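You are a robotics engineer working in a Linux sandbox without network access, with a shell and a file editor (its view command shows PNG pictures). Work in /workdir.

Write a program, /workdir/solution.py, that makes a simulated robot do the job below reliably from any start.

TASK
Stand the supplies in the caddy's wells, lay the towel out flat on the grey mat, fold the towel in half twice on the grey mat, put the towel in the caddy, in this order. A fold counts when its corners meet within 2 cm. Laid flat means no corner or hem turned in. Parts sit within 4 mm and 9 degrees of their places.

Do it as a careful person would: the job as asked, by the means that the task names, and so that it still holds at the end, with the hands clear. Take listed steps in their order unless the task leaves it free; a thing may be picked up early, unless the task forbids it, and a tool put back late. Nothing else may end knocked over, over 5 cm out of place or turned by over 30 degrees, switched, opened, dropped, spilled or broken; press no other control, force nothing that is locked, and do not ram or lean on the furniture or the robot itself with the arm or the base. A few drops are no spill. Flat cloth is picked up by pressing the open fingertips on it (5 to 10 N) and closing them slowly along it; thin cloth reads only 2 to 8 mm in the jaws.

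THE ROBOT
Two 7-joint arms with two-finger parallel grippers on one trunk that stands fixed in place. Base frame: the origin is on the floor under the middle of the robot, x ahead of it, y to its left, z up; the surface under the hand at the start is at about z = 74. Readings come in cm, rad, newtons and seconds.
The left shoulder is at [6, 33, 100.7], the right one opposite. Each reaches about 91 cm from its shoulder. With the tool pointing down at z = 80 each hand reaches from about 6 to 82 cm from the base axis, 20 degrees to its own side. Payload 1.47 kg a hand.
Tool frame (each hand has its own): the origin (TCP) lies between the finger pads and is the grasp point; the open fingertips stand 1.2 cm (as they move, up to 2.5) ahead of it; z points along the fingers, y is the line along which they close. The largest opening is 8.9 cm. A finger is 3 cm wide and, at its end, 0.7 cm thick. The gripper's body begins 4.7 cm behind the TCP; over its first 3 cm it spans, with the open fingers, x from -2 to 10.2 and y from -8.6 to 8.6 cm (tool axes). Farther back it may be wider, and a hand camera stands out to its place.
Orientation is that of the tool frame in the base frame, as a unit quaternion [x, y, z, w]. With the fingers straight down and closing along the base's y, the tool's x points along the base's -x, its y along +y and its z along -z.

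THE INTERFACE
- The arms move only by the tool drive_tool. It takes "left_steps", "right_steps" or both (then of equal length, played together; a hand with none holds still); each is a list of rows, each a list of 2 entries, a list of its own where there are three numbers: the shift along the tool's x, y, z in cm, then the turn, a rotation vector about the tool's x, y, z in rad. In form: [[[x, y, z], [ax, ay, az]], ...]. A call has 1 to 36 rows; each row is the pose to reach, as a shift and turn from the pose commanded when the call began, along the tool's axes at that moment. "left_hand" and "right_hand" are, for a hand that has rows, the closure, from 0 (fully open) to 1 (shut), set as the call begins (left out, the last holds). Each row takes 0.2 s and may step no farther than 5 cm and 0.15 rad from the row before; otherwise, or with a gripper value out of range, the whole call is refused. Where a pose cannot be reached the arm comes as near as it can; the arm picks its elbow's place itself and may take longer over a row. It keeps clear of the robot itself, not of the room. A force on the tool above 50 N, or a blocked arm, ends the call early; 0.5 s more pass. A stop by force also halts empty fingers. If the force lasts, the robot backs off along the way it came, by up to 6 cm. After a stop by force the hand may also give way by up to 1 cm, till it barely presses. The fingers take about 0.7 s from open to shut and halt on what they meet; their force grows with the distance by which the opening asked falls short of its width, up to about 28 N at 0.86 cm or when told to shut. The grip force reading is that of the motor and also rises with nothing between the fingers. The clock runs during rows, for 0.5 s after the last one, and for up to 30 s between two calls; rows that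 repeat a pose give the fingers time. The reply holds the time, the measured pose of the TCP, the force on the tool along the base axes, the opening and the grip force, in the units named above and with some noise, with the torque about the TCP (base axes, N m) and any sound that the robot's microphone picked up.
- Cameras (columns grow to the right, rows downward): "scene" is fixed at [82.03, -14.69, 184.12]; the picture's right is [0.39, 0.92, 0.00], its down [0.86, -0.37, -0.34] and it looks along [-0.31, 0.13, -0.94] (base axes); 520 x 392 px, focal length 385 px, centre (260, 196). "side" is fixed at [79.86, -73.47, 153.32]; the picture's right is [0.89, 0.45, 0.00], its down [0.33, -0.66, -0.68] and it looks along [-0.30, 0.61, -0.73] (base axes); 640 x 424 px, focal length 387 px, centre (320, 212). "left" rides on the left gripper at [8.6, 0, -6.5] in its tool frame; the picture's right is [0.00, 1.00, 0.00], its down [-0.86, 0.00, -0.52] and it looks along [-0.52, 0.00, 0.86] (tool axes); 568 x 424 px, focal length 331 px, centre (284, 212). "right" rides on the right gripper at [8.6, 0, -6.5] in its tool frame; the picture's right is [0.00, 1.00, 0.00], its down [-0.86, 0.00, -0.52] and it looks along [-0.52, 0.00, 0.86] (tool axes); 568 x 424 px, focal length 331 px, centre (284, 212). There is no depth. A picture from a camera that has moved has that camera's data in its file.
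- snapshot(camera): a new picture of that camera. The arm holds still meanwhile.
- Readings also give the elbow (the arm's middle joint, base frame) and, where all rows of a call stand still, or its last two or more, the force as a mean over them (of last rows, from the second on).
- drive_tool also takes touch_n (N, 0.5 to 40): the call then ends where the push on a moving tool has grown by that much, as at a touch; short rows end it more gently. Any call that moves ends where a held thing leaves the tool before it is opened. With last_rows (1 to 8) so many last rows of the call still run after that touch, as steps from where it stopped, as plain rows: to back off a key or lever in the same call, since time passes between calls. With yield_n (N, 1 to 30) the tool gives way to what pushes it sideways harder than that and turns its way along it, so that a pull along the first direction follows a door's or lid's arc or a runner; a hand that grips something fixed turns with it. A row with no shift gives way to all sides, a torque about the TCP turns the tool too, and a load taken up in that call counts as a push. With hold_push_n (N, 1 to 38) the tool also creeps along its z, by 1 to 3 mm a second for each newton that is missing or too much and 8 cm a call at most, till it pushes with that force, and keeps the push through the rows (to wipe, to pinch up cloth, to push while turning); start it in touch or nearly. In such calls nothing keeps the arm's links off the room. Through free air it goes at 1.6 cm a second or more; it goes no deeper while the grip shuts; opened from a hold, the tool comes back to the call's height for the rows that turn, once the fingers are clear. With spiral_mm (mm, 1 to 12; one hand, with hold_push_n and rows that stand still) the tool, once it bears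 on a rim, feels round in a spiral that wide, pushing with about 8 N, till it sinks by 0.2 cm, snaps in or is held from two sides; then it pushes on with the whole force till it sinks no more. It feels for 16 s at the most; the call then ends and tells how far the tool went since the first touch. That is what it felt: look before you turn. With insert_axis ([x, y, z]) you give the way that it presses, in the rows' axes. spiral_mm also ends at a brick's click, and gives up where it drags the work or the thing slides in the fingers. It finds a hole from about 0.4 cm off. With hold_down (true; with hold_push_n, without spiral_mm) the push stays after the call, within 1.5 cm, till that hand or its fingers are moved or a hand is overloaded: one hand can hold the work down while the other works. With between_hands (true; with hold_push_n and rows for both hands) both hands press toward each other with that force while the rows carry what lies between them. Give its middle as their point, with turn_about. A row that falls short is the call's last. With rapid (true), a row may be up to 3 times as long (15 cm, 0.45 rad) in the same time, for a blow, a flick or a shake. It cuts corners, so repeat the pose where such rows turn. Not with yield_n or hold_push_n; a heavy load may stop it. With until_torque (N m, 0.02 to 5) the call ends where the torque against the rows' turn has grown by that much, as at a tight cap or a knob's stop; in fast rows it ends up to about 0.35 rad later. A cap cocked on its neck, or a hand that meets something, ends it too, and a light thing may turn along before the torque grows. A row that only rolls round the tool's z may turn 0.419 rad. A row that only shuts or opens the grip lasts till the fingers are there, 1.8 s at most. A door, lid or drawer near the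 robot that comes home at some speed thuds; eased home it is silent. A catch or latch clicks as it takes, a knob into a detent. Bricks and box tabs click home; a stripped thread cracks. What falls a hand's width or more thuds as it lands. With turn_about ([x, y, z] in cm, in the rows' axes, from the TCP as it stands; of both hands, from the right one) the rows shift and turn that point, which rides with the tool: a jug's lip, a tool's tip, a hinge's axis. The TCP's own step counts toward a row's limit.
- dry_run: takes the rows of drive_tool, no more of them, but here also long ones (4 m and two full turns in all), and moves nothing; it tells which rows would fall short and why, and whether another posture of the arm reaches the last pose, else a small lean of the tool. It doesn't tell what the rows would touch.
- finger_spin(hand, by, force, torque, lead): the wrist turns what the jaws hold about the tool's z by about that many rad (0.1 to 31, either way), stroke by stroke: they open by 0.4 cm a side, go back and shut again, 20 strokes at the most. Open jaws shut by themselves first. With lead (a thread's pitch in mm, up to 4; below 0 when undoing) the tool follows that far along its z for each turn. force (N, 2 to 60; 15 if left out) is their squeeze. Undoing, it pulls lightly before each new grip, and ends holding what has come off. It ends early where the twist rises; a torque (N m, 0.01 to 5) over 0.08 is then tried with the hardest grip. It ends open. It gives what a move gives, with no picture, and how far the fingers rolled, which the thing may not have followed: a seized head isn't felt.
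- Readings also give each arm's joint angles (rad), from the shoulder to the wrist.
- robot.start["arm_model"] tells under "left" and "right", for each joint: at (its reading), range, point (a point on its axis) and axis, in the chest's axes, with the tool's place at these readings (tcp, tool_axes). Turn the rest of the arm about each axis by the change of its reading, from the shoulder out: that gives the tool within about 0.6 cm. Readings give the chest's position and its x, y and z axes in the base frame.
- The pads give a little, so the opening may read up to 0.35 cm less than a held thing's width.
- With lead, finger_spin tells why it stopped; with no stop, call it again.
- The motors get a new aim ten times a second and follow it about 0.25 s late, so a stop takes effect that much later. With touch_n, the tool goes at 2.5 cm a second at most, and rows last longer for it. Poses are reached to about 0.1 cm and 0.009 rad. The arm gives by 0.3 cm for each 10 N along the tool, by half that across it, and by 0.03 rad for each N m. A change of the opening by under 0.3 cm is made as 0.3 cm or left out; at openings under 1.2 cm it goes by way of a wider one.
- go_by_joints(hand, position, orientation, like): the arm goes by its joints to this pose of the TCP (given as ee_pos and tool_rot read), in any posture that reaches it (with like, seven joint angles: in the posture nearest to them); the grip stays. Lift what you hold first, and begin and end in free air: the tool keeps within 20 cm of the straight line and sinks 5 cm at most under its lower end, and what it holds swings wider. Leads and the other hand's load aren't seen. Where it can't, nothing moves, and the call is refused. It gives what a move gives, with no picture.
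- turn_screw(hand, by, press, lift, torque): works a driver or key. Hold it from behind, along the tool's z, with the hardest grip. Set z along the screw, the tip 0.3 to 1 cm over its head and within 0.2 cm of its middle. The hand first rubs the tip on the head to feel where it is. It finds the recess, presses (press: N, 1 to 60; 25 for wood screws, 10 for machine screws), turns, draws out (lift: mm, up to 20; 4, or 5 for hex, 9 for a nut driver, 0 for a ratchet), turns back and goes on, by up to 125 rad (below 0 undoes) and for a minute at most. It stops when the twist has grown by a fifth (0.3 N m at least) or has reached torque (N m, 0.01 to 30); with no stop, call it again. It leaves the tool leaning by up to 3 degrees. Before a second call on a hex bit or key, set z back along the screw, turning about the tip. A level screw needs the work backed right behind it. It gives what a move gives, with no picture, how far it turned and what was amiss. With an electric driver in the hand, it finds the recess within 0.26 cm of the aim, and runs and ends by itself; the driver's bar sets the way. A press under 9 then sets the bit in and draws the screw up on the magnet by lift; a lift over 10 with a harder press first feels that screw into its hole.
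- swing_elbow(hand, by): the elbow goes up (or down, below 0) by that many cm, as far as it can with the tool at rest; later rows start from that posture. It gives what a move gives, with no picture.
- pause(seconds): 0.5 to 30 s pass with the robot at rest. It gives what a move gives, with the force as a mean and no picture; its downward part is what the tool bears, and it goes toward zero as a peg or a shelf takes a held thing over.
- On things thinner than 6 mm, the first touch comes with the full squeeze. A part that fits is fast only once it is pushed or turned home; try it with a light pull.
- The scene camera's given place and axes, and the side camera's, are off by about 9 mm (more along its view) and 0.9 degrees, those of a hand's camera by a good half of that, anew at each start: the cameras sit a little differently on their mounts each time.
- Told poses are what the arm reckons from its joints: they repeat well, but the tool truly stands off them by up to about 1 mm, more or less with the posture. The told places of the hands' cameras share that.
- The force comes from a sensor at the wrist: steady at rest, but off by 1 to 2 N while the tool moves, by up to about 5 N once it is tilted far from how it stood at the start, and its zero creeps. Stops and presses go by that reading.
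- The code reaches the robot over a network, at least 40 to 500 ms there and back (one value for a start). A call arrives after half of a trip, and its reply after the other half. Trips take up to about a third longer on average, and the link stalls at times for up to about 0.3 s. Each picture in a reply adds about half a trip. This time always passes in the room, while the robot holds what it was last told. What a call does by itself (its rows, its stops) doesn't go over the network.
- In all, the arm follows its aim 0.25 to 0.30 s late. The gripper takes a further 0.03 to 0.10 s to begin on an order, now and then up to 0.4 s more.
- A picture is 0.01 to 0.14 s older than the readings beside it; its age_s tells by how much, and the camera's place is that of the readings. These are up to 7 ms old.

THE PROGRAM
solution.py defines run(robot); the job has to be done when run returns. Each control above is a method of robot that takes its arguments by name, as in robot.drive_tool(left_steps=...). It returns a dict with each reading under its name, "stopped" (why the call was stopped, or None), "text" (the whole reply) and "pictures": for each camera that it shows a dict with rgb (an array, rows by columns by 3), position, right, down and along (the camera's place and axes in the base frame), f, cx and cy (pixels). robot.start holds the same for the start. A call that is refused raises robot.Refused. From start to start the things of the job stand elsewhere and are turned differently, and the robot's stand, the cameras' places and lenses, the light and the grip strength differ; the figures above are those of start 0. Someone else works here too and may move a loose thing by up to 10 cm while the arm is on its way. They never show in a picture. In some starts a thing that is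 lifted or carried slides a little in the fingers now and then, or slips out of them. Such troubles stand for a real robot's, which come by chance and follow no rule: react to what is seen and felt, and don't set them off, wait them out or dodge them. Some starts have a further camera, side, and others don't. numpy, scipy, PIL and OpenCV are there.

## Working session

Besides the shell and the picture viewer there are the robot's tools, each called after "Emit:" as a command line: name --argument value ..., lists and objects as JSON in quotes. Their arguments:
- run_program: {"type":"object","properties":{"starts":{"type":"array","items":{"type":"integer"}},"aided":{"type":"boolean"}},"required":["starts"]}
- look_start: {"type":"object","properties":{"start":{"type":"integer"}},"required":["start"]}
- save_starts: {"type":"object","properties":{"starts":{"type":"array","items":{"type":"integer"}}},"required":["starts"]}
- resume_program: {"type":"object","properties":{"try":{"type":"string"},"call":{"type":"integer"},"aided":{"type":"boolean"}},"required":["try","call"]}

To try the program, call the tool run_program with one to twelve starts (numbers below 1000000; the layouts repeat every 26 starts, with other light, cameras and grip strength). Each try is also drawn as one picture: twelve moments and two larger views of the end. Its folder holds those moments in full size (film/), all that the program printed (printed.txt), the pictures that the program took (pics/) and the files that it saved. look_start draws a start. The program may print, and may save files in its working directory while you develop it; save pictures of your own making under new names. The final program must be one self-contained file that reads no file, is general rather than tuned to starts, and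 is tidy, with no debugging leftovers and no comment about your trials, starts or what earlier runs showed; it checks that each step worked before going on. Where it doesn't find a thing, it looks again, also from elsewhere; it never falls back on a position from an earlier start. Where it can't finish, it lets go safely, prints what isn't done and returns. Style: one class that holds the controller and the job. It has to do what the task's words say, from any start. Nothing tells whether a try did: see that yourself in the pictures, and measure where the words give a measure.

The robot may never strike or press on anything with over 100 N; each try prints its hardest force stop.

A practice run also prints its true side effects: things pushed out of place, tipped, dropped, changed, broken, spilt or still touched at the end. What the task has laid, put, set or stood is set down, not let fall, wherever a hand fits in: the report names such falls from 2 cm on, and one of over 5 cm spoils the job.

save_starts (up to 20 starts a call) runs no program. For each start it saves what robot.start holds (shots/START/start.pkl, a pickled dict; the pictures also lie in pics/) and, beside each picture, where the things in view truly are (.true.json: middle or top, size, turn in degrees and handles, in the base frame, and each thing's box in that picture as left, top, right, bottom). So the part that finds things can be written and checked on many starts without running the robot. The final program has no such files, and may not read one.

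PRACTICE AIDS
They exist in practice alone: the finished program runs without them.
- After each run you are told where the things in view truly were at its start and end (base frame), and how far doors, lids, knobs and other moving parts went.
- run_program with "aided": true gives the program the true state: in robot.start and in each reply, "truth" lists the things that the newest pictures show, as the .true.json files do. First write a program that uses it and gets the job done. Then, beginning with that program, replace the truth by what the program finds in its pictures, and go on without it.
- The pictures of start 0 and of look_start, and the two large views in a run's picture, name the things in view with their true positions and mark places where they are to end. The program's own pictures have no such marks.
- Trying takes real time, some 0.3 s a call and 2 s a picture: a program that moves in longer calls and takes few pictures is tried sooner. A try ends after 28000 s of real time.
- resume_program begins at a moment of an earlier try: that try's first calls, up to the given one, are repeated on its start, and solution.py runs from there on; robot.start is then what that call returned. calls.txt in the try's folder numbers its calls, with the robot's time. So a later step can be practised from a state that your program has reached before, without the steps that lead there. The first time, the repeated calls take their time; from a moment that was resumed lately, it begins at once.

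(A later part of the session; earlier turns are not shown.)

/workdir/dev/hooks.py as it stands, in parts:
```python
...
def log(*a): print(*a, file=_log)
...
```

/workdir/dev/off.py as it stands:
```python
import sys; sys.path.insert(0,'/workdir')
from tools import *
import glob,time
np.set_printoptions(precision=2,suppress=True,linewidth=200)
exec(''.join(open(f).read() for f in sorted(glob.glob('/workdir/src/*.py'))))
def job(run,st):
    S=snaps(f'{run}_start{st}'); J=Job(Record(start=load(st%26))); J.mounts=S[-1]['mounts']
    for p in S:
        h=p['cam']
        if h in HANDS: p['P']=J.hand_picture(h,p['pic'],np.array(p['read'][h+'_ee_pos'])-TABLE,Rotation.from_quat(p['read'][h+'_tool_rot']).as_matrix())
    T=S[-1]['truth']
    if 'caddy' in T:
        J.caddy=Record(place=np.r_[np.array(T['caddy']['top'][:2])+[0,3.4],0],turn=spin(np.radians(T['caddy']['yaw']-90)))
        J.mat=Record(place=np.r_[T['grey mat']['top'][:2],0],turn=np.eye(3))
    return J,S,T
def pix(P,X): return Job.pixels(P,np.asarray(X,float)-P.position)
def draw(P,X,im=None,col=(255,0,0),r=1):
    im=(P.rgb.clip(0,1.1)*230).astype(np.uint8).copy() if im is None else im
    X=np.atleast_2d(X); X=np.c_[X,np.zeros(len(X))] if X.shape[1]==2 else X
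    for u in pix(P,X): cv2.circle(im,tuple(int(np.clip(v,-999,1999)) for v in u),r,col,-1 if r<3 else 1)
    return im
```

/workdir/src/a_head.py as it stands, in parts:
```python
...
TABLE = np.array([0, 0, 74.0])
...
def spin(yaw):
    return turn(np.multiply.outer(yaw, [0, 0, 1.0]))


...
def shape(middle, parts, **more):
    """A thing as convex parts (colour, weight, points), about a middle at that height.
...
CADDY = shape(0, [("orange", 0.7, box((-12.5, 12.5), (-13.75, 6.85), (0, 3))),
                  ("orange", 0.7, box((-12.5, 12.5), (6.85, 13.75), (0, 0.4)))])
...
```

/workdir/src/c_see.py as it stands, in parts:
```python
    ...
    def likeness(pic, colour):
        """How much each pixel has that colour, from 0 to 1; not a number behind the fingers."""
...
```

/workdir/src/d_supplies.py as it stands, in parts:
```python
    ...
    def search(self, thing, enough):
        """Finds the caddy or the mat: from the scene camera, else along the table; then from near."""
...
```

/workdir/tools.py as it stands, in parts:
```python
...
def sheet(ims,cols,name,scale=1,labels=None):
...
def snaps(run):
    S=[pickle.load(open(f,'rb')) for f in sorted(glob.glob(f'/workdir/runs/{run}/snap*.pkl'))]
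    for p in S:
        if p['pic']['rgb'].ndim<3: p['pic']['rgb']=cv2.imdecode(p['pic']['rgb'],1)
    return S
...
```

Emit:
run_program --starts '[0,2,5,6,13,17,19,22,24,25]' --aided true

```text
start 0: the program ran to its end; ended at 571 s after 216 calls; force stops 0; side effects: none; picture: runs/015_start0/film.png
truly, at the start (base frame, cm): receiver battery middle [64.0, 25.1, 76.8], turned 75.0 degrees; shaft oiler middle [28.4, 35.4, 78.1], turned 17.0 degrees; spares case middle [64.1, 32.2, 76.3], turned 20.0 degrees; grease pot middle [38.4, 31.7, 76.3], turned -125.0 degrees; cell tester middle [39.4, 38.0, 77.2], turned 135.0 degrees; towel middle [72.2, 8.9, 76.3], its own corners [[72.8, 16.6, 74.3], [65.0, 8.6, 74.4], [67.0, -4.0, 74.5], [77.6, 17.6, 76.1]], 23% lying open; grey mat top [49.0, -24.2, 74.0], turned 90.0 degrees; caddy top [39.5, 10.4, 74.4], turned 90.0 degrees; pond caddy middle [39.5, 13.8, 75.5], turned -90.0 degrees; knurled nut middle [33.5, 51.0, 74.9], turned -90.0 degrees; scrap tray middle [50.5, 51.0, 75.5], turned -90.0 degrees; chipped propeller middle [33.5, 58.0, 75.3], turned -90.0 degrees
truly, at the end (base frame, cm): receiver battery middle [31.6, 25.2, 77.2], turned -4.0 degrees; shaft oiler middle [36.5, 24.8, 78.5], turned 33.0 degrees; spares case middle [41.6, 24.5, 76.7], turned -94.0 degrees; grease pot middle [46.5, 24.0, 76.7], turned -100.0 degrees; cell tester middle [51.6, 23.7, 77.6], turned 86.0 degrees; towel middle [72.2, 8.9, 76.3], its own corners [[72.8, 16.6, 74.3], [65.0, 8.6, 74.4], [67.0, -4.0, 74.5], [77.6, 17.6, 76.1]], 23% lying open; grey mat top [49.0, -24.2, 74.0], turned 90.0 degrees; caddy top [40.4, 10.6, 74.4], turned 86.0 degrees; pond caddy middle [40.7, 14.0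, 75.5], turned -94.0 degrees; knurled nut middle [33.5, 51.0, 74.9], turned -90.0 degrees; scrap tray middle [50.5, 51.0, 75.5], turned -90.0 degrees; chipped propeller middle [33.5, 58.0, 75.3], turned -90.0 degrees; teal t-shirt middle [47.6, -58.3, 76.6], its own corners (two of the hem, then the upper outer ends) [[42.4, -68.5, 74.2], [40.8, -51.2, 74.7], [46.5, -54.2, 74.1], [47.2, -62.8, 74.1]], the middle of its top edge [48.9, -51.3, 75.1], 22% lying open; knurled nut middle [33.5, 65.0, 74.9], turned -90.0 degrees
['hunt grea', 'hunt shaf', 'hunt shaf', 'hunt shaf'] [(0.53, 0), (0.52, 0), (0.51, 0), (0.4, 0), (0.41, 0)]

start 2: the program ran to its end; ended at 322 s after 131 calls; force stops 0; side effects: none; picture: runs/015_start2/film.png
truly, at the start (base frame, cm): receiver battery middle [76.0, 39.2, 76.8], turned -83.0 degrees; shaft oiler middle [67.6, 34.7, 78.1], turned -96.0 degrees; spares case middle [47.7, 38.1, 76.3], turned -75.0 degrees; grease pot middle [33.8, 40.3, 76.3], turned 155.0 degrees; cell tester middle [57.7, 42.8, 77.2], turned 2.0 degrees; towel middle [73.2, 16.3, 76.4], its own corners [[77.3, 22.8, 74.3], [66.5, 19.3, 74.4], [63.7, 6.1, 74.5], [80.6, 22.1, 76.0]], 22% lying open; grey mat top [54.0, -19.2, 74.0], turned 90.0 degrees; caddy top [44.5, 15.4, 74.4], turned 90.0 degrees; knurled nut middle [38.5, 56.0, 74.9], turned -90.0 degrees; pond caddy middle [44.5, 18.8, 75.5], turned -90.0 degrees; chipped propeller middle [38.5, 63.0, 75.3], turned -90.0 degrees; scrap tray middle [55.5, 56.0, 75.5], turned -90.0 degrees; knurled nut middle [38.5, 70.0, 74.9], turned -90.0 degrees
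truly, at the end (base frame, cm): receiver battery middle [34.1, 28.9, 77.2], turned 180.0 degrees; shaft oiler middle [39.1, 28.9, 78.5], turned -98.0 degrees; spares case middle [44.2, 28.9, 76.7], turned -90.0 degrees; grease pot middle [49.0, 28.9, 76.7], turned 154.0 degrees; cell tester middle [54.2, 28.8, 77.6], turned -90.0 degrees; towel middle [73.2, 16.3, 76.4], its own corners [[77.3, 22.8, 74.3], [66.5, 19.3, 74.4], [63.7, 6.1, 74.5], [80.6, 22.1, 76.0]], 22% lying open; grey mat top [54.0, -19.2, 74.0], turned 90.0 degrees; caddy top [44.0, 15.0, 74.4], turned 90.0 degrees; pond caddy middle [44.0, 18.4, 75.5], turned -90.0 degrees; knurled nut middle [38.5, 56.0, 74.9], turned -90.0 degrees; scrap tray middle [55.5, 56.0, 75.5], turned -90.0 degrees; chipped propeller middle [38.5, 63.0, 75.3], turned -90.0 degrees; knurled nut middle [38.5, 70.0, 74.9], turned -90.0 degrees
['hunt grea', 'hunt grea'] [(0.28, 0), (0.22, 0), (0.22, 0), (0.2, 0), (0.22, 0)]

start 5: the program ran to its end; ended at 404 s after 175 calls; force stops 0; side effects: none; picture: runs/015_start5/film.png
truly, at the start (base frame, cm): receiver battery middle [66.0, 37.4, 76.8], turned -122.0 degrees; shaft oiler middle [55.4, 36.6, 78.1], turned -3.0 degrees; spares case middle [75.8, 36.1, 76.3], turned -61.0 degrees; grease pot middle [38.9, 42.7, 76.3], turned -134.0 degrees; cell tester middle [58.3, 46.6, 77.2], turned -137.0 degrees; towel middle [66.3, 13.8, 76.4], its own corners [[70.7, 19.5, 74.3], [59.7, 17.2, 74.4], [55.3, 4.7, 74.6], [74.3, 19.0, 75.9]], 23% lying open; grey mat top [49.0, -14.2, 74.0], turned 90.0 degrees; caddy top [39.5, 20.4, 74.4], turned 90.0 degrees; pond caddy middle [39.5, 23.8, 75.5], turned -90.0 degrees; knurled nut middle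 [33.5, 61.0, 74.9], turned -90.0 degrees; scrap tray middle [50.5, 61.0, 75.5], turned -90.0 degrees
truly, at the end (base frame, cm): receiver battery middle [27.8, 34.8, 77.2], turned -2.0 degrees; shaft oiler middle [33.0, 34.5, 78.5], turned -5.0 degrees; spares case middle [38.0, 34.4, 76.7], turned 88.0 degrees; grease pot middle [43.0, 34.2, 76.7], turned -136.0 degrees; cell tester middle [47.9, 34.1, 77.6], turned -93.0 degrees; towel middle [66.3, 13.8, 76.4], its own corners [[70.7, 19.5, 74.3], [59.7, 17.2, 74.4], [55.3, 4.7, 74.6], [74.3, 19.0, 75.9]], 23% lying open; grey mat top [49.0, -14.2, 74.0], turned 90.0 degrees; caddy top [37.4, 20.5, 74.4], turned 88.0 degrees; pond caddy middle [37.5, 23.9, 75.5], turned -92.0 degrees; knurled nut middle [33.5, 61.0, 74.9], turned -90.0 degrees; scrap tray middle [50.5, 61.0, 75.5], turned -90.0 degrees; teal t-shirt middle [47.6, -48.2, 76.6], its own corners (two of the hem, then the upper outer ends) [[42.5, -58.5, 74.2], [40.8, -41.2, 74.7], [46.5, -44.1, 74.1], [47.2, -52.8, 74.1]], the middle of its top edge [48.9, -41.3, 75.1], 22% lying open; folded teal t-shirt middle [45.0, -74.7, 77.1], turned -89.0 degrees
['hunt spar', 'hunt spar', 'hunt spar'] [(0.32, 0), (0.29, 0), (0.26, 0), (0.3, 0), (0.27, 0)]

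start 6: the program ran to its end; ended at 240 s after 120 calls; force stops 0; side effects: none; picture: runs/015_start6/film.png
truly, at the start (base frame, cm): receiver battery middle [61.1, 63.7, 76.8], turned 93.0 degrees; shaft oiler middle [29.2, 62.3, 78.1], turned 75.0 degrees; spares case middle [67.1, 55.6, 76.3], turned 89.0 degrees; grease pot middle [47.3, 63.9, 76.3], turned 146.0 degrees; cell tester middle [24.2, 64.7, 77.2], turned 109.0 degrees; towel middle [64.2, 38.4, 76.3], its own corners [[65.7, 46.1, 74.3], [57.0, 38.9, 74.4], [58.0, 26.4, 74.4], [70.5, 46.6, 76.8]], 23% lying open; grey mat top [49.0, 5.8, 74.0], turned 90.0 degrees; caddy top [39.5, 40.4, 74.4], turned 90.0 degrees; teal t-shirt middle [47.6, -28.2, 76.6], its own corners (two of the hem, then the upper outer ends) [[42.5, -38.5, 74.2], [40.8, -21.2, 74.7], [46.5, -24.1, 74.1], [47.2, -32.8, 74.1]], the middle of its top edge [48.9, -21.3, 75.1], 22% lying open; knurled nut middle [33.5, 81.0, 74.9], turned -90.0 degrees; chipped propeller middle [33.5, 88.0, 75.3], turned -90.0 degrees
truly, at the end (base frame, cm): receiver battery middle [29.3, 53.6, 77.2], turned 179.0 degrees; shaft oiler middle [34.2, 53.4, 78.5], turned 44.0 degrees; spares case middle [39.3, 53.4, 76.7], turned 89.0 degrees; grease pot middle [44.2, 53.3, 76.7], turned 116.0 degrees; cell tester middle [49.3, 53.1, 77.6], turned -91.0 degrees; towel middle [64.2, 38.4, 76.3], its own corners [[65.7, 46.1, 74.3], [57.0, 38.9, 74.4], [58.0, 26.4, 74.4], [70.5, 46.6, 76.8]], 23% lying open; grey mat top [49.0, 5.8, 74.0], turned 90.0 degrees; caddy top [38.9, 39.4, 74.4], turned 89.0 degrees; pond caddy middle [39.0, 42.8, 75.5], turned -91.0 degrees; knurled nut middle [33.5, 81.0, 74.9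], turned -90.0 degrees; scrap tray middle [50.5, 81.0, 75.5], turned -90.0 degrees; chipped propeller middle [33.5, 88.0, 75.3], turned -90.0 degrees; folded teal t-shirt middle [45.0, -54.7, 77.1], turned -89.0 degrees; teal t-shirt middle [47.6, -28.2, 76.6], its own corners (two of the hem, then the upper outer ends) [[42.5, -38.5, 74.2], [40.8, -21.2, 74.7], [46.5, -24.1, 74.1], [47.2, -32.8, 74.1]], the middle of its top edge [48.9, -21.3, 75.1], 22% lying open; knurled nut middle [33.5, 95.0, 74.9], turned -90.0 degrees
['hunt grea'] [(0.37, 0), (0.28, 0), (0.39, 0), (0.31, 0), (0.25, 0)]

start 13: the program ran to its end; ended at 477 s after 191 calls; force stops 0; side effects: none; picture: runs/015_start13/film.png
truly, at the start (base frame, cm): receiver battery middle [73.6, 62.5, 76.8], turned -60.0 degrees; shaft oiler middle [46.2, 71.8, 78.1], turned 27.0 degrees; spares case middle [64.6, 73.1, 76.3], turned -6.0 degrees; grease pot middle [30.2, 72.4, 76.3], turned 103.0 degrees; cell tester middle [59.6, 66.3, 77.2], turned -99.0 degrees; towel middle [71.0, 46.9, 76.4], its own corners [[73.5, 54.3, 74.3], [63.8, 48.2, 74.4], [63.7, 35.4, 74.4], [78.1, 54.2, 76.5]], 23% lying open; grey mat top [49.0, 15.8, 74.0], turned 90.0 degrees; caddy top [39.5, 50.4, 74.4], turned 90.0 degrees; teal t-shirt middle [47.6, -18.2, 76.6], its own corners (two of the hem, then the upper outer ends) [[42.5, -28.5, 74.2], [40.8, -11.2, 74.7], [46.5, -14.1, 74.1], [47.2, -22.8, 74.1]], the middle of its top edge [48.9, -11.3, 75.1], 22% lying open; knurled nut middle [33.5, 91.0, 74.9], turned -90.0 degrees; pond caddy middle [39.5, 53.8, 75.5], turned -90.0 degrees
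truly, at the end (base frame, cm): receiver battery middle [29.0, 65.6, 77.2], turned -4.0 degrees; shaft oiler middle [33.9, 65.2, 78.5], turned -12.0 degrees; spares case middle [38.9, 64.9, 76.7], turned 86.0 degrees; grease pot middle [43.9, 64.6, 76.7], turned 39.0 degrees; cell tester middle [48.9, 64.2, 77.6], turned -94.0 degrees; towel middle [71.0, 46.9, 76.4], its own corners [[73.5, 54.3, 74.3], [63.8, 48.2, 74.4], [63.7, 35.4, 74.4], [78.1, 54.2, 76.5]], 23% lying open; grey mat top [49.0, 15.8, 74.0], turned 90.0 degrees; caddy top [37.9, 51.0, 74.4], turned 86.0 degrees; pond caddy middle [38.2, 54.4, 75.5], turned -94.0 degrees; knurled nut middle [33.5, 91.0, 74.9], turned -90.0 degrees; scrap tray middle [50.5, 91.0, 75.5], turned -90.0 degrees; chipped propeller middle [33.5, 98.0, 75.3], turned -90.0 degrees; folded teal t-shirt middle [45.0, -44.7, 77.1], turned -89.0 degrees; folded teal t-shirt middle [46.0, -44.3, 75.0], turned -91.0 degrees
['hunt spar', 'hunt rece', 'hunt grea', 'hunt shaf', 'hunt shaf'] [(0.36, 0), (0.38, 0), (0.42, 0), (0.4, 0), (0.32, 0)]

start 17: the program ran to its end; ended at 498 s after 208 calls; force stops 0; side effects: none; picture: runs/015_start17/film.png
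truly, at the start (base frame, cm): receiver battery middle [34.8, 77.3, 76.8], turned -58.0 degrees; shaft oiler middle [25.4, 77.6, 78.1], turned 58.0 degrees; spares case middle [27.4, 84.1, 76.3], turned -122.0 degrees; grease pot middle [44.6, 78.5, 76.3], turned 81.0 degrees; cell tester middle [76.6, 65.1, 77.2], turned -142.0 degrees; towel middle [71.1, 51.2, 76.3], its own corners [[68.9, 59.3, 74.3], [64.1, 48.9, 74.4], [70.7, 37.2, 74.4], [74.1, 61.2, 76.2]], 23% lying open; grey mat top [49.0, 20.8, 74.0], turned 90.0 degrees; caddy top [39.5, 55.4, 74.4], turned 90.0 degrees; teal t-shirt middle [47.6, -13.2, 76.6], its own corners (two of the hem, then the upper outer ends) [[42.5, -23.5, 74.2], [40.8, -6.2, 74.7], [46.5, -9.1, 74.1], [47.2, -17.8, 74.1]], the middle of its top edge [48.9, -6.3, 75.1], 22% lying open
truly, at the end (base frame, cm): receiver battery middle [29.5, 69.6, 77.2], turned 179.0 degrees; shaft oiler middle [34.6, 69.4, 78.5], turned -3.0 degrees; spares case middle [39.6, 69.3, 76.7], turned -91.0 degrees; grease pot middle [44.6, 69.2, 76.7], turned 50.0 degrees; cell tester middle [49.6, 69.1, 77.6], turned -91.0 degrees; towel middle [71.1, 51.2, 76.3], its own corners [[68.9, 59.3, 74.3], [64.1, 48.9, 74.4], [70.7, 37.2, 74.4], [74.1, 61.2, 76.2]], 23% lying open; grey mat top [49.0, 20.8, 74.0], turned 90.0 degrees; caddy top [39.3, 55.5, 74.4], turned 89.0 degrees; pond caddy middle [39.4, 58.9, 75.5], turned -91.0 degrees; knurled nut middle [33.5, 96.0, 74.9], turned -90.0 degrees; scrap tray middle [50.5, 96.0, 75.5], turned -90.0 degrees; chipped propeller middle [33.5, 103.0, 75.3], turned -90.0 degrees; folded teal t-shirt middle [45.0, -39.7, 77.1], turned -89.0 degrees; folded teal t-shirt middle [46.0, -39.3,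 75.0], turned -91.0 degrees; knurled nut middle [33.5, 110.0, 74.9], turned -90.0 degrees
['hunt rece', 'hunt rece', 'hunt rece', 'hunt rece', 'hunt rece'] [(0.16, 0), (0.14, 0), (0.23, 0), (0.15, 0), (0.17, 0)]

start 19: the program ran to its end; ended at 286 s after 135 calls; force stops 0; side effects: none; picture: runs/015_start19/film.png
truly, at the start (base frame, cm): receiver battery middle [59.4, 35.5, 76.8], turned -166.0 degrees; shaft oiler middle [41.0, 34.2, 78.1], turned 165.0 degrees; spares case middle [75.3, 26.6, 76.3], turned -15.0 degrees; grease pot middle [51.6, 32.5, 76.3], turned -21.0 degrees; cell tester middle [56.1, 16.9, 77.2], turned -120.0 degrees; towel middle [69.9, 5.3, 76.3], its own corners [[73.1, 12.3, 74.3], [62.9, 7.3, 74.4], [60.9, -5.5, 74.6], [77.8, 11.7, 75.7]], 23% lying open; grey mat top [49.0, -24.2, 74.0], turned 90.0 degrees; caddy top [39.5, 10.4, 74.4], turned 90.0 degrees; pond caddy middle [39.5, 13.8, 75.5], turned -90.0 degrees; knurled nut middle [33.5, 51.0, 74.9], turned -90.0 degrees; scrap tray middle [50.5, 51.0, 75.5], turned -90.0 degrees
truly, at the end (base frame, cm): receiver battery middle [29.7, 24.4, 77.2], turned 89.0 degrees; shaft oiler middle [34.6, 24.3, 78.5], turned 163.0 degrees; spares case middle [39.7, 24.2, 76.7], turned -91.0 degrees; grease pot middle [44.6, 24.2, 76.7], turned -23.0 degrees; cell tester middle [49.6, 24.1, 77.6], turned 89.0 degrees; towel middle [69.9, 5.3, 76.3], its own corners [[73.1, 12.3, 74.3], [62.9, 7.3, 74.4], [60.9, -5.5, 74.6], [77.8, 11.7, 75.7]], 23% lying open; grey mat top [49.0, -24.2, 74.0], turned 90.0 degrees; caddy top [39.3, 10.4, 74.4], turned 89.0 degrees; pond caddy middle [39.4, 13.8, 75.5], turned -91.0 degrees; knurled nut middle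 [33.5, 51.0, 74.9], turned -90.0 degrees; scrap tray middle [50.5, 51.0, 75.5], turned -90.0 degrees; chipped propeller middle [33.5, 58.0, 75.3], turned -90.0 degrees; teal t-shirt middle [47.6, -58.2, 76.6], its own corners (two of the hem, then the upper outer ends) [[42.5, -68.5, 74.2], [40.8, -51.2, 74.7], [46.5, -54.1, 74.1], [47.2, -62.8, 74.1]], the middle of its top edge [48.9, -51.3, 75.1], 22% lying open; knurled nut middle [33.5, 65.0, 74.9], turned -90.0 degrees
['hunt grea'] [(0.24, 0), (0.21, 0), (0.25, 0), (0.22, 0), (0.17, 0)]

start 22: the program ran to its end; ended at 230 s after 113 calls; force stops 0; side effects: none; picture: runs/015_start22/film.png
truly, at the start (base frame, cm): receiver battery middle [33.6, 33.2, 76.8], turned 32.0 degrees; shaft oiler middle [69.3, 35.7, 78.1], turned -105.0 degrees; spares case middle [49.3, 33.9, 76.3], turned 65.0 degrees; grease pot middle [58.5, 32.1, 76.3], turned 2.0 degrees; cell tester middle [58.8, 40.4, 77.2], turned -43.0 degrees; towel middle [63.5, 6.7, 76.3], its own corners [[64.8, 13.8, 74.3], [56.3, 6.9, 74.4], [57.4, -6.1, 74.7], [69.3, 15.5, 76.4]], 23% lying open; grey mat top [49.0, -24.2, 74.0], turned 90.0 degrees; caddy top [39.5, 10.4, 74.4], turned 90.0 degrees; scrap tray middle [50.5, 51.0, 75.5], turned -90.0 degrees; pond caddy middle [39.5, 13.8, 75.5], turned -90.0 degrees; knurled nut middle [33.5, 51.0, 74.9], turned -90.0 degrees; chipped propeller middle [33.5, 58.0, 75.3], turned -90.0 degrees
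truly, at the end (base frame, cm): receiver battery middle [28.7, 24.3, 77.2], turned 90.0 degrees; shaft oiler middle [33.8, 24.2, 78.5], turned -105.0 degrees; spares case middle [38.9, 24.3, 76.7], turned 90.0 degrees; grease pot middle [43.8, 24.2, 76.7], turned 5.0 degrees; cell tester middle [48.9, 24.2, 77.6], turned -90.0 degrees; towel middle [63.5, 6.7, 76.3], its own corners [[64.8, 13.8, 74.3], [56.3, 6.9, 74.4], [57.4, -6.1, 74.7], [69.3, 15.5, 76.4]], 23% lying open; grey mat top [49.0, -24.2, 74.0], turned 90.0 degrees; caddy top [38.8, 10.4, 74.4], turned 90.0 degrees; pond caddy middle [38.8, 13.8, 75.5], turned -90.0 degrees; knurled nut middle [33.5, 51.0, 74.9], turned -90.0 degrees; scrap tray middle [50.5, 51.0, 75.5], turned -90.0 degrees; chipped propeller middle [33.5, 58.0, 75.3], turned -90.0 degrees; teal t-shirt middle [47.6, -58.3, 76.6], its own corners (two of the hem, then the upper outer ends) [[42.4, -68.5, 74.2], [40.8, -51.2, 74.7], [46.5, -54.2, 74.1], [47.2, -62.8, 74.1]], the middle of its top edge [48.9, -51.3, 75.1], 22% lying open; knurled nut middle [33.5, 65.0, 74.9], turned -90.0 degrees
[] [(0.22, 0), (0.14, 0), (0.22, 0), (0.1, 0), (0.1, 0)]

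start 24: the program ran to its end; ended at 308 s after 133 calls; force stops 0; side effects: none; picture: runs/015_start24/film.png
truly, at the start (base frame, cm): receiver battery middle [42.6, 68.4, 76.8], turned 73.0 degrees; shaft oiler middle [68.6, 69.6, 78.1], turned 29.0 degrees; spares case middle [51.7, 69.2, 76.3], turned -165.0 degrees; grease pot middle [32.8, 69.9, 76.3], turned -82.0 degrees; cell tester middle [64.8, 60.4, 77.2], turned -27.0 degrees; towel middle [71.5, 43.2, 76.4], its own corners [[75.4, 49.6, 74.5], [64.8, 45.9, 74.4], [62.1, 32.8, 74.4], [79.5, 48.7, 76.0]], 23% lying open; grey mat top [54.0, 10.8, 74.0], turned 90.0 degrees; caddy top [44.5, 45.4, 74.4], turned 90.0 degrees; knurled nut middle [38.5, 86.0, 74.9], turned -90.0 degrees; teal t-shirt middle [52.6, -23.3, 76.6], its own corners (two of the hem, then the upper outer ends) [[47.4, -33.5, 74.2], [45.8, -16.2, 74.7], [51.5, -19.2, 74.1], [52.2, -27.8, 74.1]], the middle of its top edge [53.9, -16.3, 75.1], 22% lying open; chipped propeller middle [38.5, 93.0, 75.3], turned -90.0 degrees
truly, at the end (base frame, cm): receiver battery middle [34.5, 59.7, 77.2], turned 179.0 degrees; shaft oiler middle [39.5, 59.6, 78.5], turned -3.0 degrees; spares case middle [44.5, 59.5, 76.7], turned -91.0 degrees; grease pot middle [49.5, 59.4, 76.7], turned -111.0 degrees; cell tester middle [54.5, 59.4, 77.6], turned 89.0 degrees; towel middle [71.5, 43.2, 76.4], its own corners [[75.4, 49.6, 74.5], [64.8, 45.9, 74.4], [62.1, 32.8, 74.4], [79.5, 48.7, 76.0]], 23% lying open; grey mat top [54.0, 10.8, 74.0], turned 90.0 degrees; caddy top [44.2, 45.6, 74.4], turned 89.0 degrees; pond caddy middle [44.2, 49.0, 75.5], turned -91.0 degrees; knurled nut middle [38.5, 86.0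, 74.9], turned -90.0 degrees; scrap tray middle [55.5, 86.0, 75.5], turned -90.0 degrees; chipped propeller middle [38.5, 93.0, 75.3], turned -90.0 degrees; knurled nut middle [38.5, 100.0, 74.9], turned -90.0 degrees; folded teal t-shirt middle [50.0, -49.7, 77.1], turned -89.0 degrees
['hunt rece'] [(0.23, 0), (0.3, 0), (0.26, 0), (0.22, 0), (0.25, 0)]

start 25: the program ran to its end; ended at 756 s after 306 calls; force stops 0; side effects: none; picture: runs/015_start25/film.png
truly, at the start (base frame, cm): receiver battery middle [48.6, 0.6, 76.8], turned 14.0 degrees; shaft oiler middle [37.5, 3.7, 78.1], turned -2.0 degrees; spares case middle [66.7, -1.1, 76.3], turned 2.0 degrees; grease pot middle [79.6, -7.2, 76.3], turned -75.0 degrees; cell tester middle [33.1, -1.5, 77.2], turned -175.0 degrees; towel middle [73.2, -25.7, 76.4], its own corners [[74.4, -18.1, 74.3], [66.1, -25.5, 74.4], [66.8, -38.0, 74.5], [79.1, -17.0, 76.7]], 23% lying open; grey mat top [54.0, -59.2, 74.0], turned 90.0 degrees; caddy top [44.5, -24.6, 74.4], turned 90.0 degrees; propeller nozzle middle [41.5, 49.0, 75.8], turned -90.0 degrees; spinner nut middle [38.5, 36.0, 75.2], turned -90.0 degrees; knurled nut middle [38.5, 30.0, 74.9], turned -90.0 degrees; pond caddy middle [44.5, -21.2, 75.5], turned -90.0 degrees; chipped propeller middle [38.5, 23.0, 75.3], turned -90.0 degrees
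truly, at the end (base frame, cm): receiver battery middle [34.1, -9.7, 77.2], turned 178.0 degrees; shaft oiler middle [39.1, -10.0, 78.5], turned -4.0 degrees; spares case middle [44.1, -10.1, 76.7], turned 88.0 degrees; grease pot middle [49.1, -10.1, 76.7], turned -131.0 degrees; cell tester middle [54.1, -10.4, 77.6], turned -92.0 degrees; towel middle [73.2, -25.7, 76.4], its own corners [[74.4, -18.1, 74.3], [66.1, -25.5, 74.4], [66.8, -38.0, 74.5], [79.1, -17.0, 76.7]], 23% lying open; grey mat top [54.0, -59.2, 74.0], turned 90.0 degrees; caddy top [43.7, -23.9, 74.4], turned 88.0 degrees; pond caddy middle [43.8, -20.5, 75.5], turned -92.0 degrees; knurled nut middle [38.5, 16.0, 74.9], turned -90.0 degrees; scrap tray middle [55.5, 16.0, 75.5], turned -90.0 degrees; chipped propeller middle [38.5, 23.0, 75.3], turned -90.0 degrees; propeller nozzle middle [41.5, 49.0, 75.8], turned -90.0 degrees; knurled nut middle [38.5, 30.0, 74.9], turned -90.0 degrees; spinner nut middle [38.5, 36.0, 75.2], turned -90.0 degrees
['hunt rece', 'hunt rece', 'hunt rece', 'hunt rece', 'hunt rece', 'hunt rece', 'hunt rece', 'hunt rece', 'hunt shaf'] [(0.11, 0), (0.16, 0), (0.16, 0), (0.28, 0), (0.05, 0)]
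```

```bash
cd /workdir && cat > dev/sup_stats.py <<'E'
import re,sys,glob
run=sys.argv[1]
for f in sorted(glob.glob(f'runs/{run}_start*/log.txt')):
    L=open(f).read().split('\n'); out=[]; sc=[]
    for l in L:
        t=l.strip()
        if t.startswith('>stand_supply'): out.append('|'+t.split()[1][:4])
        if t.startswith(('>pick','>put','>looks','>hunt')): sc=[]; sp=0
        if t.startswith('<fit'): sc.append(re.search(r'score=(\S+)}',t).group(1).lstrip('0'))
        if 'spiral_mm' in t: sp+=1
        if t.startswith('<pick None'): out.append('pickfail('+','.join(sc)+')')
        if t.startswith('<put'): out.append(('put' if 'True' in t else 'PUTFAIL')+'s'*sp)
        if t.startswith('<looks'): out.append(('ok' if 'True' in t[:20] else 'UNSEATED')+sc[-1])
        if t.startswith('<hunt'): out.append('H'+(t.split()[-1] if 'TRUE' in t else ''))
    print(f.split('/')[1][4:],*out)
E
python3 dev/sup_stats.py 015
```

```text
start0 |spar puts ok.94 |cell puts ok.67 |rece puts ok.75 |grea puts UNSEATED.84 H0 |shaf put PUTFAIL H0 puts UNSEATED.82 H0 puts UNSEATED.82 H0 puts ok.82
start13 |spar puts UNSEATED.96 H0 puts ok.93 |cell puts ok.69 |rece puts UNSEATED.78 H0 |grea puts UNSEATED.82 H0 |shaf puts UNSEATED.80 H0 puts UNSEATED.82 H0
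start17 |spar put ok.95 |cell put ok.77 |rece puts UNSEATED.88 H0 PUTFAIL H90 put H90 put H0 puts UNSEATED.85 H0 |grea put ok.84 |shaf puts ok.78
start19 |spar puts ok.83 |cell puts ok.63 |rece puts ok.85 |grea puts UNSEATED.84 H0 puts ok.85 |shaf puts ok.66
start2 |spar puts ok.84 |cell put ok.65 |rece puts ok.74 |grea pickfail(.87,.44) H0 puts UNSEATED.86 H0 |shaf puts ok.80
start22 |spar puts ok.91 |cell puts ok.65 |rece puts ok.92 |grea put ok.77 |shaf puts ok.77
start24 |spar puts ok.91 |cell puts ok.66 |rece puts UNSEATED.85 H0 put ok.83 |grea puts ok.86 |shaf puts ok.84
start25 |spar puts ok.92 |cell puts ok.64 |rece PUTFAIL H0 pickfail(.78,.28) H0 puts UNSEATED.86 H0 puts UNSEATED.99 H0 PUTFAIL H90 put H90 put H0 PUTFAIL H0 puts ok.86 |grea puts ok.70 |shaf puts UNSEATED.77 H0 puts ok.76
start5 |spar H0 puts UNSEATED.87 H0 puts UNSEATED.87 H0 puts ok.86 |cell puts ok.73 |rece puts ok.87 |grea puts ok.88 |shaf puts ok.76
start6 |spar puts ok.84 |cell puts ok.66 |rece puts ok.82 |grea puts UNSEATED.87 H0 |shaf puts ok.78
```

```bash
cd /workdir && awk '/>stand_supply spares/,/<stand_supply/' runs/015_start22/log.txt | grep -v '>fit' | cut -c1-190 | sed 's/ q \[.*\]//' | head -50; grep -n "<search" runs/015_start22/log.txt
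```

```text
>stand_supply spares case
 >pick spares case
  >plan spares case {place=[49.67 33.91  2.3 ] turn=(yaw-115 z[0. 0. 1.]) score=0.95}
  <plan {hand=left grip=[49.67 33.91  2.2   1.13  0.    0.  ] width=2.20 xy=None lean=0.00 yaw=7.85 place=[ 0.   0.  -0.1] turn=(yaw-0 z[ 0.  0. -1.]) cost=0.80} TRUE [49.3, 33.9, 76.3] 65.0
   drive l n=14 t=64 o=8.90>8.88 [50.35 32.37 13.92  2.03 -0.   -0.  ] F [0.1 0.1 0. ] 
   SNAP 12 left stand_supply/pick wall=110 
  <fit {place=[49.31 33.88  2.3 ] turn=(yaw-115 z[0. 0. 1.]) score=0.94}
  >plan spares case {place=[49.31 33.88  2.3 ] turn=(yaw-115 z[0. 0. 1.]) score=0.94}
  <plan {hand=left grip=[49.31 33.88  2.2   1.13  0.    0.  ] width=2.20 xy=None lean=0.00 yaw=7.85 place=[ 0.   0.  -0.1] turn=(yaw0 z[ 0.  0. -1.]) cost=0.80} TRUE [49.3, 33.9, 76.3] 65.0 
   drive l n=11 t=67 o=4.20>4.2 [49.29 33.89  5.8   1.13 -0.   -0.  ] F [ 0.  -0.1  0.3] 
   SNAP 13 left stand_supply/pick wall=115 
  <fit {place=[49.3  33.92  2.3 ] turn=(yaw-116 z[0. 0. 1.]) score=0.97}
   drive l n=6 t=70 o=None>4.2 [49.33 33.94  2.2   1.11  0.    0.  ] F [-0.1  0.2  0.3] touch_n 
   drive l n=2 t=72 o=1.90>2.2 [49.33 33.95  2.2   1.11  0.    0.  ] F [0.1 0.3 0.3] 
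   drive l n=2 t=73 o=0>2.2 [49.33 33.95  2.2   1.11  0.    0.  ] F [-0.1  0.2  0.2] 
 <pick {hand=left grip=[49.31 33.88  2.2   1.13  0.    0.  ] width=2.20 xy=None lean=0.00 yaw=7.85 place=[ 0.   0.  -0.1] turn=(yaw0 z[ 0.  0. -1.]) cost=0.80} TRUE [49.3, 33.9, 76.3] 63.0 0
 >put spares case {hand=left grip=[49.31 33.88  2.2   1.13  0.    0.  ] width=2.20 xy=None lean=0.00 yaw=7.85 place=[ 0.   0.  -0.1] turn=(yaw0 z[ 0.  0. -1.]) cost=0.80}
   drive l n=11 t=76 o=None>2.2 [39.69 24.24 11.83  1.58 -0.   -0.  ] F [ 0.3  0.2 -0.3] 
   SNAP 14 left put/bring wall=131 
  <fit {place=[39.69 24.24 11.87] turn=(yaw-90 z[0. 0. 1.]) score=0.67}
  <fit {place=[39.59 13.65  0.  ] turn=(yaw0 z[0. 0. 1.]) score=0.43}
   drive l n=5 t=78 o=None>2.2 [39.54 23.97  6.25  1.57  0.01  0.  ] F [-0.1  0.1 -0.2] 
   SNAP 15 left put/bring wall=135 
  <fit {place=[39.54 23.97  6.37] turn=(yaw-90 z[-0.01 -0.    1.  ]) score=0.71}
  <fit {place=[39.59 13.65  0.  ] turn=(yaw0 z[0. 0. 1.]) score=0.47}
   drive l n=16 t=81 o=None>2.2 [39.57 23.92  4.39  1.57 -0.   -0.  ] F [-0.1  0.   0.6] touch_n stopped in row 10 (left hand): the force on the tool c
   drive l n=2 t=86 o=None>2.2 [39.37 24.41  2.6   1.57 -0.    0.  ] F [-0.2  0.   0.6] hold_push_n spiral_mm insert_axis stopped in row 2 (left hand):
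   drive l n=2 t=88 o=3.20>3.2 [39.37 24.41  2.6   1.58 -0.    0.  ] F [-0.2  0.   0. ] 
   drive l n=7 t=90 o=None>3.2 [39.38 24.37 12.63  1.58 -0.    0.  ] F [-0.1 -0.3 -0.1] 
 <put True TRUE [39.4, 24.3, 76.7] 90.0 0
  SNAP 16 left stand_supplies/stand_supply wall=157 
 >looks_seated spares case pic
 [0. 1. 0. 0. 0. 0.]]
  <fit {place=[39.4  24.31  2.7 ] turn=(yaw90 z[0. 0. 1.]) score=0.91}
 <looks_seated True TRUE [39.4, 24.3, 76.7] 90.0 0
<stand_supply None TRUE [39.4, 24.3, 76.7] 90.0 0
47:<search {place=[39.67 13.97  0.  ] turn=(yaw0 z[0. 0. 1.]) score=0.69}
```

```bash
cd /workdir && cat > dev/t7.py <<'E'
exec(open('/workdir/dev/off.py').read())
import re
run=sys.argv[1]
for st in map(int,sys.argv[2].split(',')):
    L=open(f'/workdir/runs/{run}_start{st}/log.txt').read().split('\n'); S=snaps(f'{run}_start{st}'); out=[]
    for i,l in enumerate(L):
        if 'SNAP' in l and 'bring' in l:
            p=S[int(l.split()[1])]; T=p['truth']; F=[x for x in L[i:i+6] if '<fit' in x][:2]
            if len(F)<2: continue
            get=lambda x: np.array(re.search(r'place=\[([^\]]*)\]',x).group(1).split(),float)
            name=[x for x in L[:i] if '>put' in x][-1].split('>put ')[1].split(' {')[0]
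            c=np.array(T['pond caddy']['centre'][:2]) if 0 else np.array(T['caddy']['top'][:2])+spin(np.radians(T['caddy']['yaw']-90))[:2,:2]@[0,3.45]
            if T[name]['centre'][2]<82.5: out.append(f"{name[:2]} held{(get(F[0])+TABLE-T[name]['centre']).round(2)} cad{(get(F[1])[:2]-c).round(2)}")
    print(st,*out[:5],sep=' | ')
E
python3 dev/t7.py 015 22,19,2,6,24,13,0
```

```text
22 | sp held[ 0.04  0.07 -0.03] cad[ 0.09 -0.2 ] | ce held[-0.01  0.07 -1.84] cad[ 0.03 -0.19] | re held[ 0.   -0.04  0.03] cad[-0.01 -0.15] | gr held[ 0.04 -0.02  0.06] cad[ 0.13 -0.05] | sh held[ 0.    0.01 -1.36] cad[ 0.22 -0.09]
19 | sp held[0.03 0.04 0.02] cad[ 0.07 -0.06] | ce held[-0.07 -0.11 -0.7 ] cad[ 0.11 -0.1 ] | re held[ 0.    0.12 -0.06] cad[0.09 0.01] | gr held[-0.05 -0.04  0.02] cad[ 0.04 -0.08] | gr held[-0.12  0.   -0.05] cad[-0.04 -0.01]
2 | sp held[-0.03  0.12  0.  ] cad[-0.02 -0.06] | ce held[ 0.03 -0.01 -0.35] cad[0.08 0.01] | re held[ 0.04  0.22 -0.08] cad[0.02 0.  ] | gr held[-0.05  0.06 -0.03] cad[ 0.02 -0.04] | sh held[ 0.03  0.03 -1.24] cad[-0.04 -0.06]
6 | sp held[-0.07 -0.06 -0.13] cad[ 0.11 -0.22] | ce held[ 0.   -0.02 -2.56] cad[ 0.27 -0.25] | re held[ 0.02 -0.1  -0.03] cad[ 0.08 -0.07] | gr held[-0.08 -0.04  0.  ] cad[ 0.02 -0.14] | sh held[-0.15  0.03 -1.42] cad[-0.06 -0.09]
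24 | sp held[-0.01 -0.13 -0.05] cad[ 0.01 -0.33] | ce held[-0.03  0.   -2.38] cad[ 0.14 -0.29] | re held[ 0.04 -0.17 -0.12] cad[ 0.06 -0.3 ] | re held[ 0.05 -0.08 -0.74] cad[ 0.05 -0.19] | gr held[-0.11 -0.06  0.  ] cad[-0.09 -0.16]
13 | sp held[-0.07 -0.03 -0.1 ] cad[-0.18 -0.09] | sp held[-0.05  0.04 -0.02] cad[-0.27  0.03] | ce held[ 0.04  0.19 -2.21] cad[-0.11 -0.02] | re held[ 0.04  0.06 -0.02] cad[-0.18 -0.03] | gr held[0.11 0.05 0.03] cad[ 0.03 -0.02]
0 | sp held[ 0.02 -0.11  0.07] cad[ 0.08 -0.26] | ce held[-0.03 -0.11  0.09] cad[ 0.09 -0.34] | re held[-0.01 -0.04  0.01] cad[ 0.06 -0.12] | gr held[ 0.04  0.   -0.02] cad[ 0.13 -0.06] | sh held[ 0.04  0.02 -1.23] cad[ 1.38 -0.01]
```

```bash
cd /workdir && cat > dev/t8.py <<'E'
exec(open('/workdir/dev/off.py').read())
ims=[]
for st,k in ((22,0),(22,1),(24,2),(24,3),(0,0),(0,3)):
    J,S,T=job('015',st); p=[p for p in S if 'bring' in p['tag']][k]; T=p['truth']; P=p['P']
    R=spin(np.radians(T['caddy']['yaw']-90)); c=np.r_[T['caddy']['top'][:2],0]+R@[0,3.45,0]
    im=(P.rgb.clip(0,1.1)*230).astype(np.uint8).copy()
    for _,_,pts in CADDY.parts:
        u=pix(P,c+pts@R.T); cv2.polylines(im,[(cv2.convexHull(u)*16).clip(-1e5,1e5).astype(np.int32)],True,(0,255,0),1,cv2.LINE_AA,4)
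    ims.append(im)
sheet(ims,3,'v/a.png',.8)
im=cv2.imread('runs/015_start0/film.png'); a=cv2.imread('v/a.png'); im=im[600:,:640]; im=cv2.copyMakeBorder(im,0,0,0,a.shape[1]-640,0)
cv2.imwrite('v/a.png',np.vstack([a,im]))
E
python3 dev/t8.py
```

```text
(no output)
```

View /workdir/v/a.png

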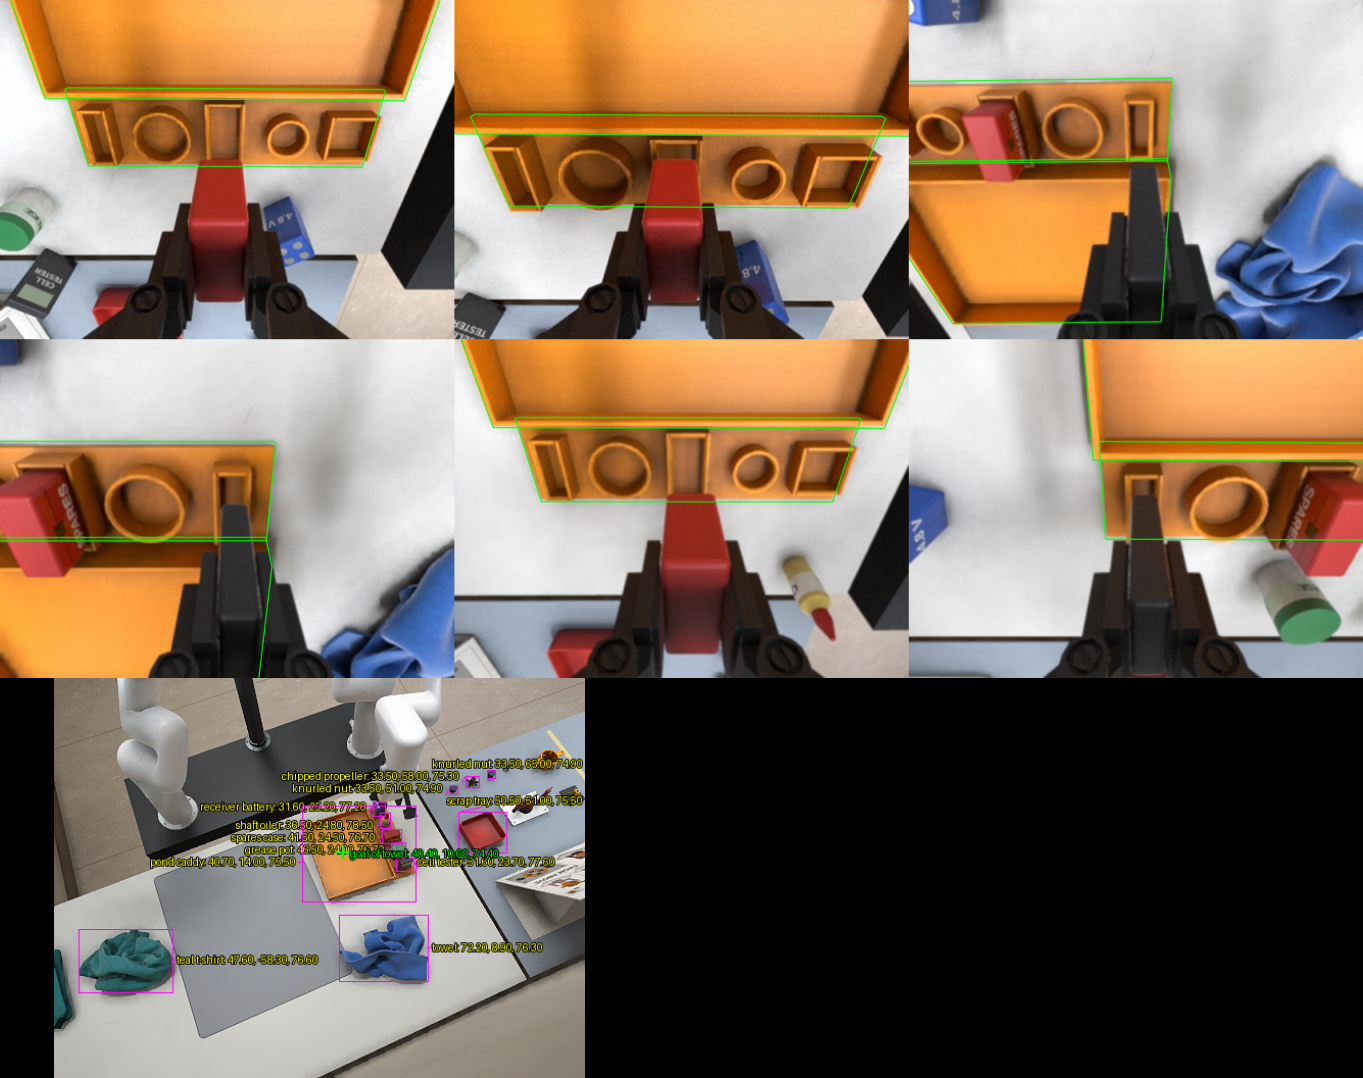

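```bash
cd /workdir && cat > dev/t9.py <<'E'
exec(open('/workdir/dev/off.py').read())
xs=np.arange(-13,13,.02); ys=np.arange(6,14.5,.02); X,Y=np.meshgrid(xs,ys); acc={}
for st in (22,19,2,6,24,0,17,25):
    J,S,T=job('015',st)
    for p in [p for p in S if 'bring' in p['tag']][:2]+[p for p in S if 'search' in p['tag'] and 'P' in p][:2]:
        T=p['truth']; P=p['P']; R=spin(np.radians(T['caddy']['yaw']-90)); c=np.r_[T['caddy']['top'][:2],0]+R@[0,3.45,0]
        for z in (1.8,2.1,2.4):
            u=pix(P,c+np.stack([X,Y,0*X+z],-1)@R.T); g=np.where(J.likeness(P,'orange')>.8,P.rgb[...,1],np.nan).astype(np.float32)
            acc.setdefault(z,[]).append(cv2.remap(g,u,None,1,borderValue=np.nan))
ims=[]
for z,a in acc.items():
    a=np.nan_to_num(np.nanmean([x/np.nanmedian(x) for x in a],0)); ims.append(((a-.6)*230).clip(0,255)[::-1]); print(z,np.abs(cv2.Laplacian(cv2.GaussianBlur(a,(0,0),3),-1))[80:350,60:-60].mean()*1e4)
    if z==2.1:
        from scipy.signal import find_peaks
        r=a[205:225].mean(0); print('x',xs[find_peaks(r,prominence=.12)[0]])
        for w in (-10,-5,0,5,10):
            i=int((w+13)/.02); r=a[:,i-10:i+10].mean(1); print(w,ys[find_peaks(r,prominence=.12)[0]])
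sheet(ims[1:2],1,'v/a.png',.8)
E
python3 dev/t9.py 2>/dev/null
```

```text
1.8 13.630473
2.1 16.761957
x [-11.9   -8.28  -6.6   -3.5   -1.42   1.34   2.86   5.08   7.14   9.1   10.92  12.42]
-10 [ 6.98  8.62 12.14 14.   14.1 ]
-5 [ 6.98  8.86 11.94 13.96 14.16]
0 [ 6.94  7.68 10.14 13.18 14.26]
5 [ 8.3  10.24 12.66 14.18]
10 [ 7.02  8.18 12.78 14.24]
2.4 15.32212
```

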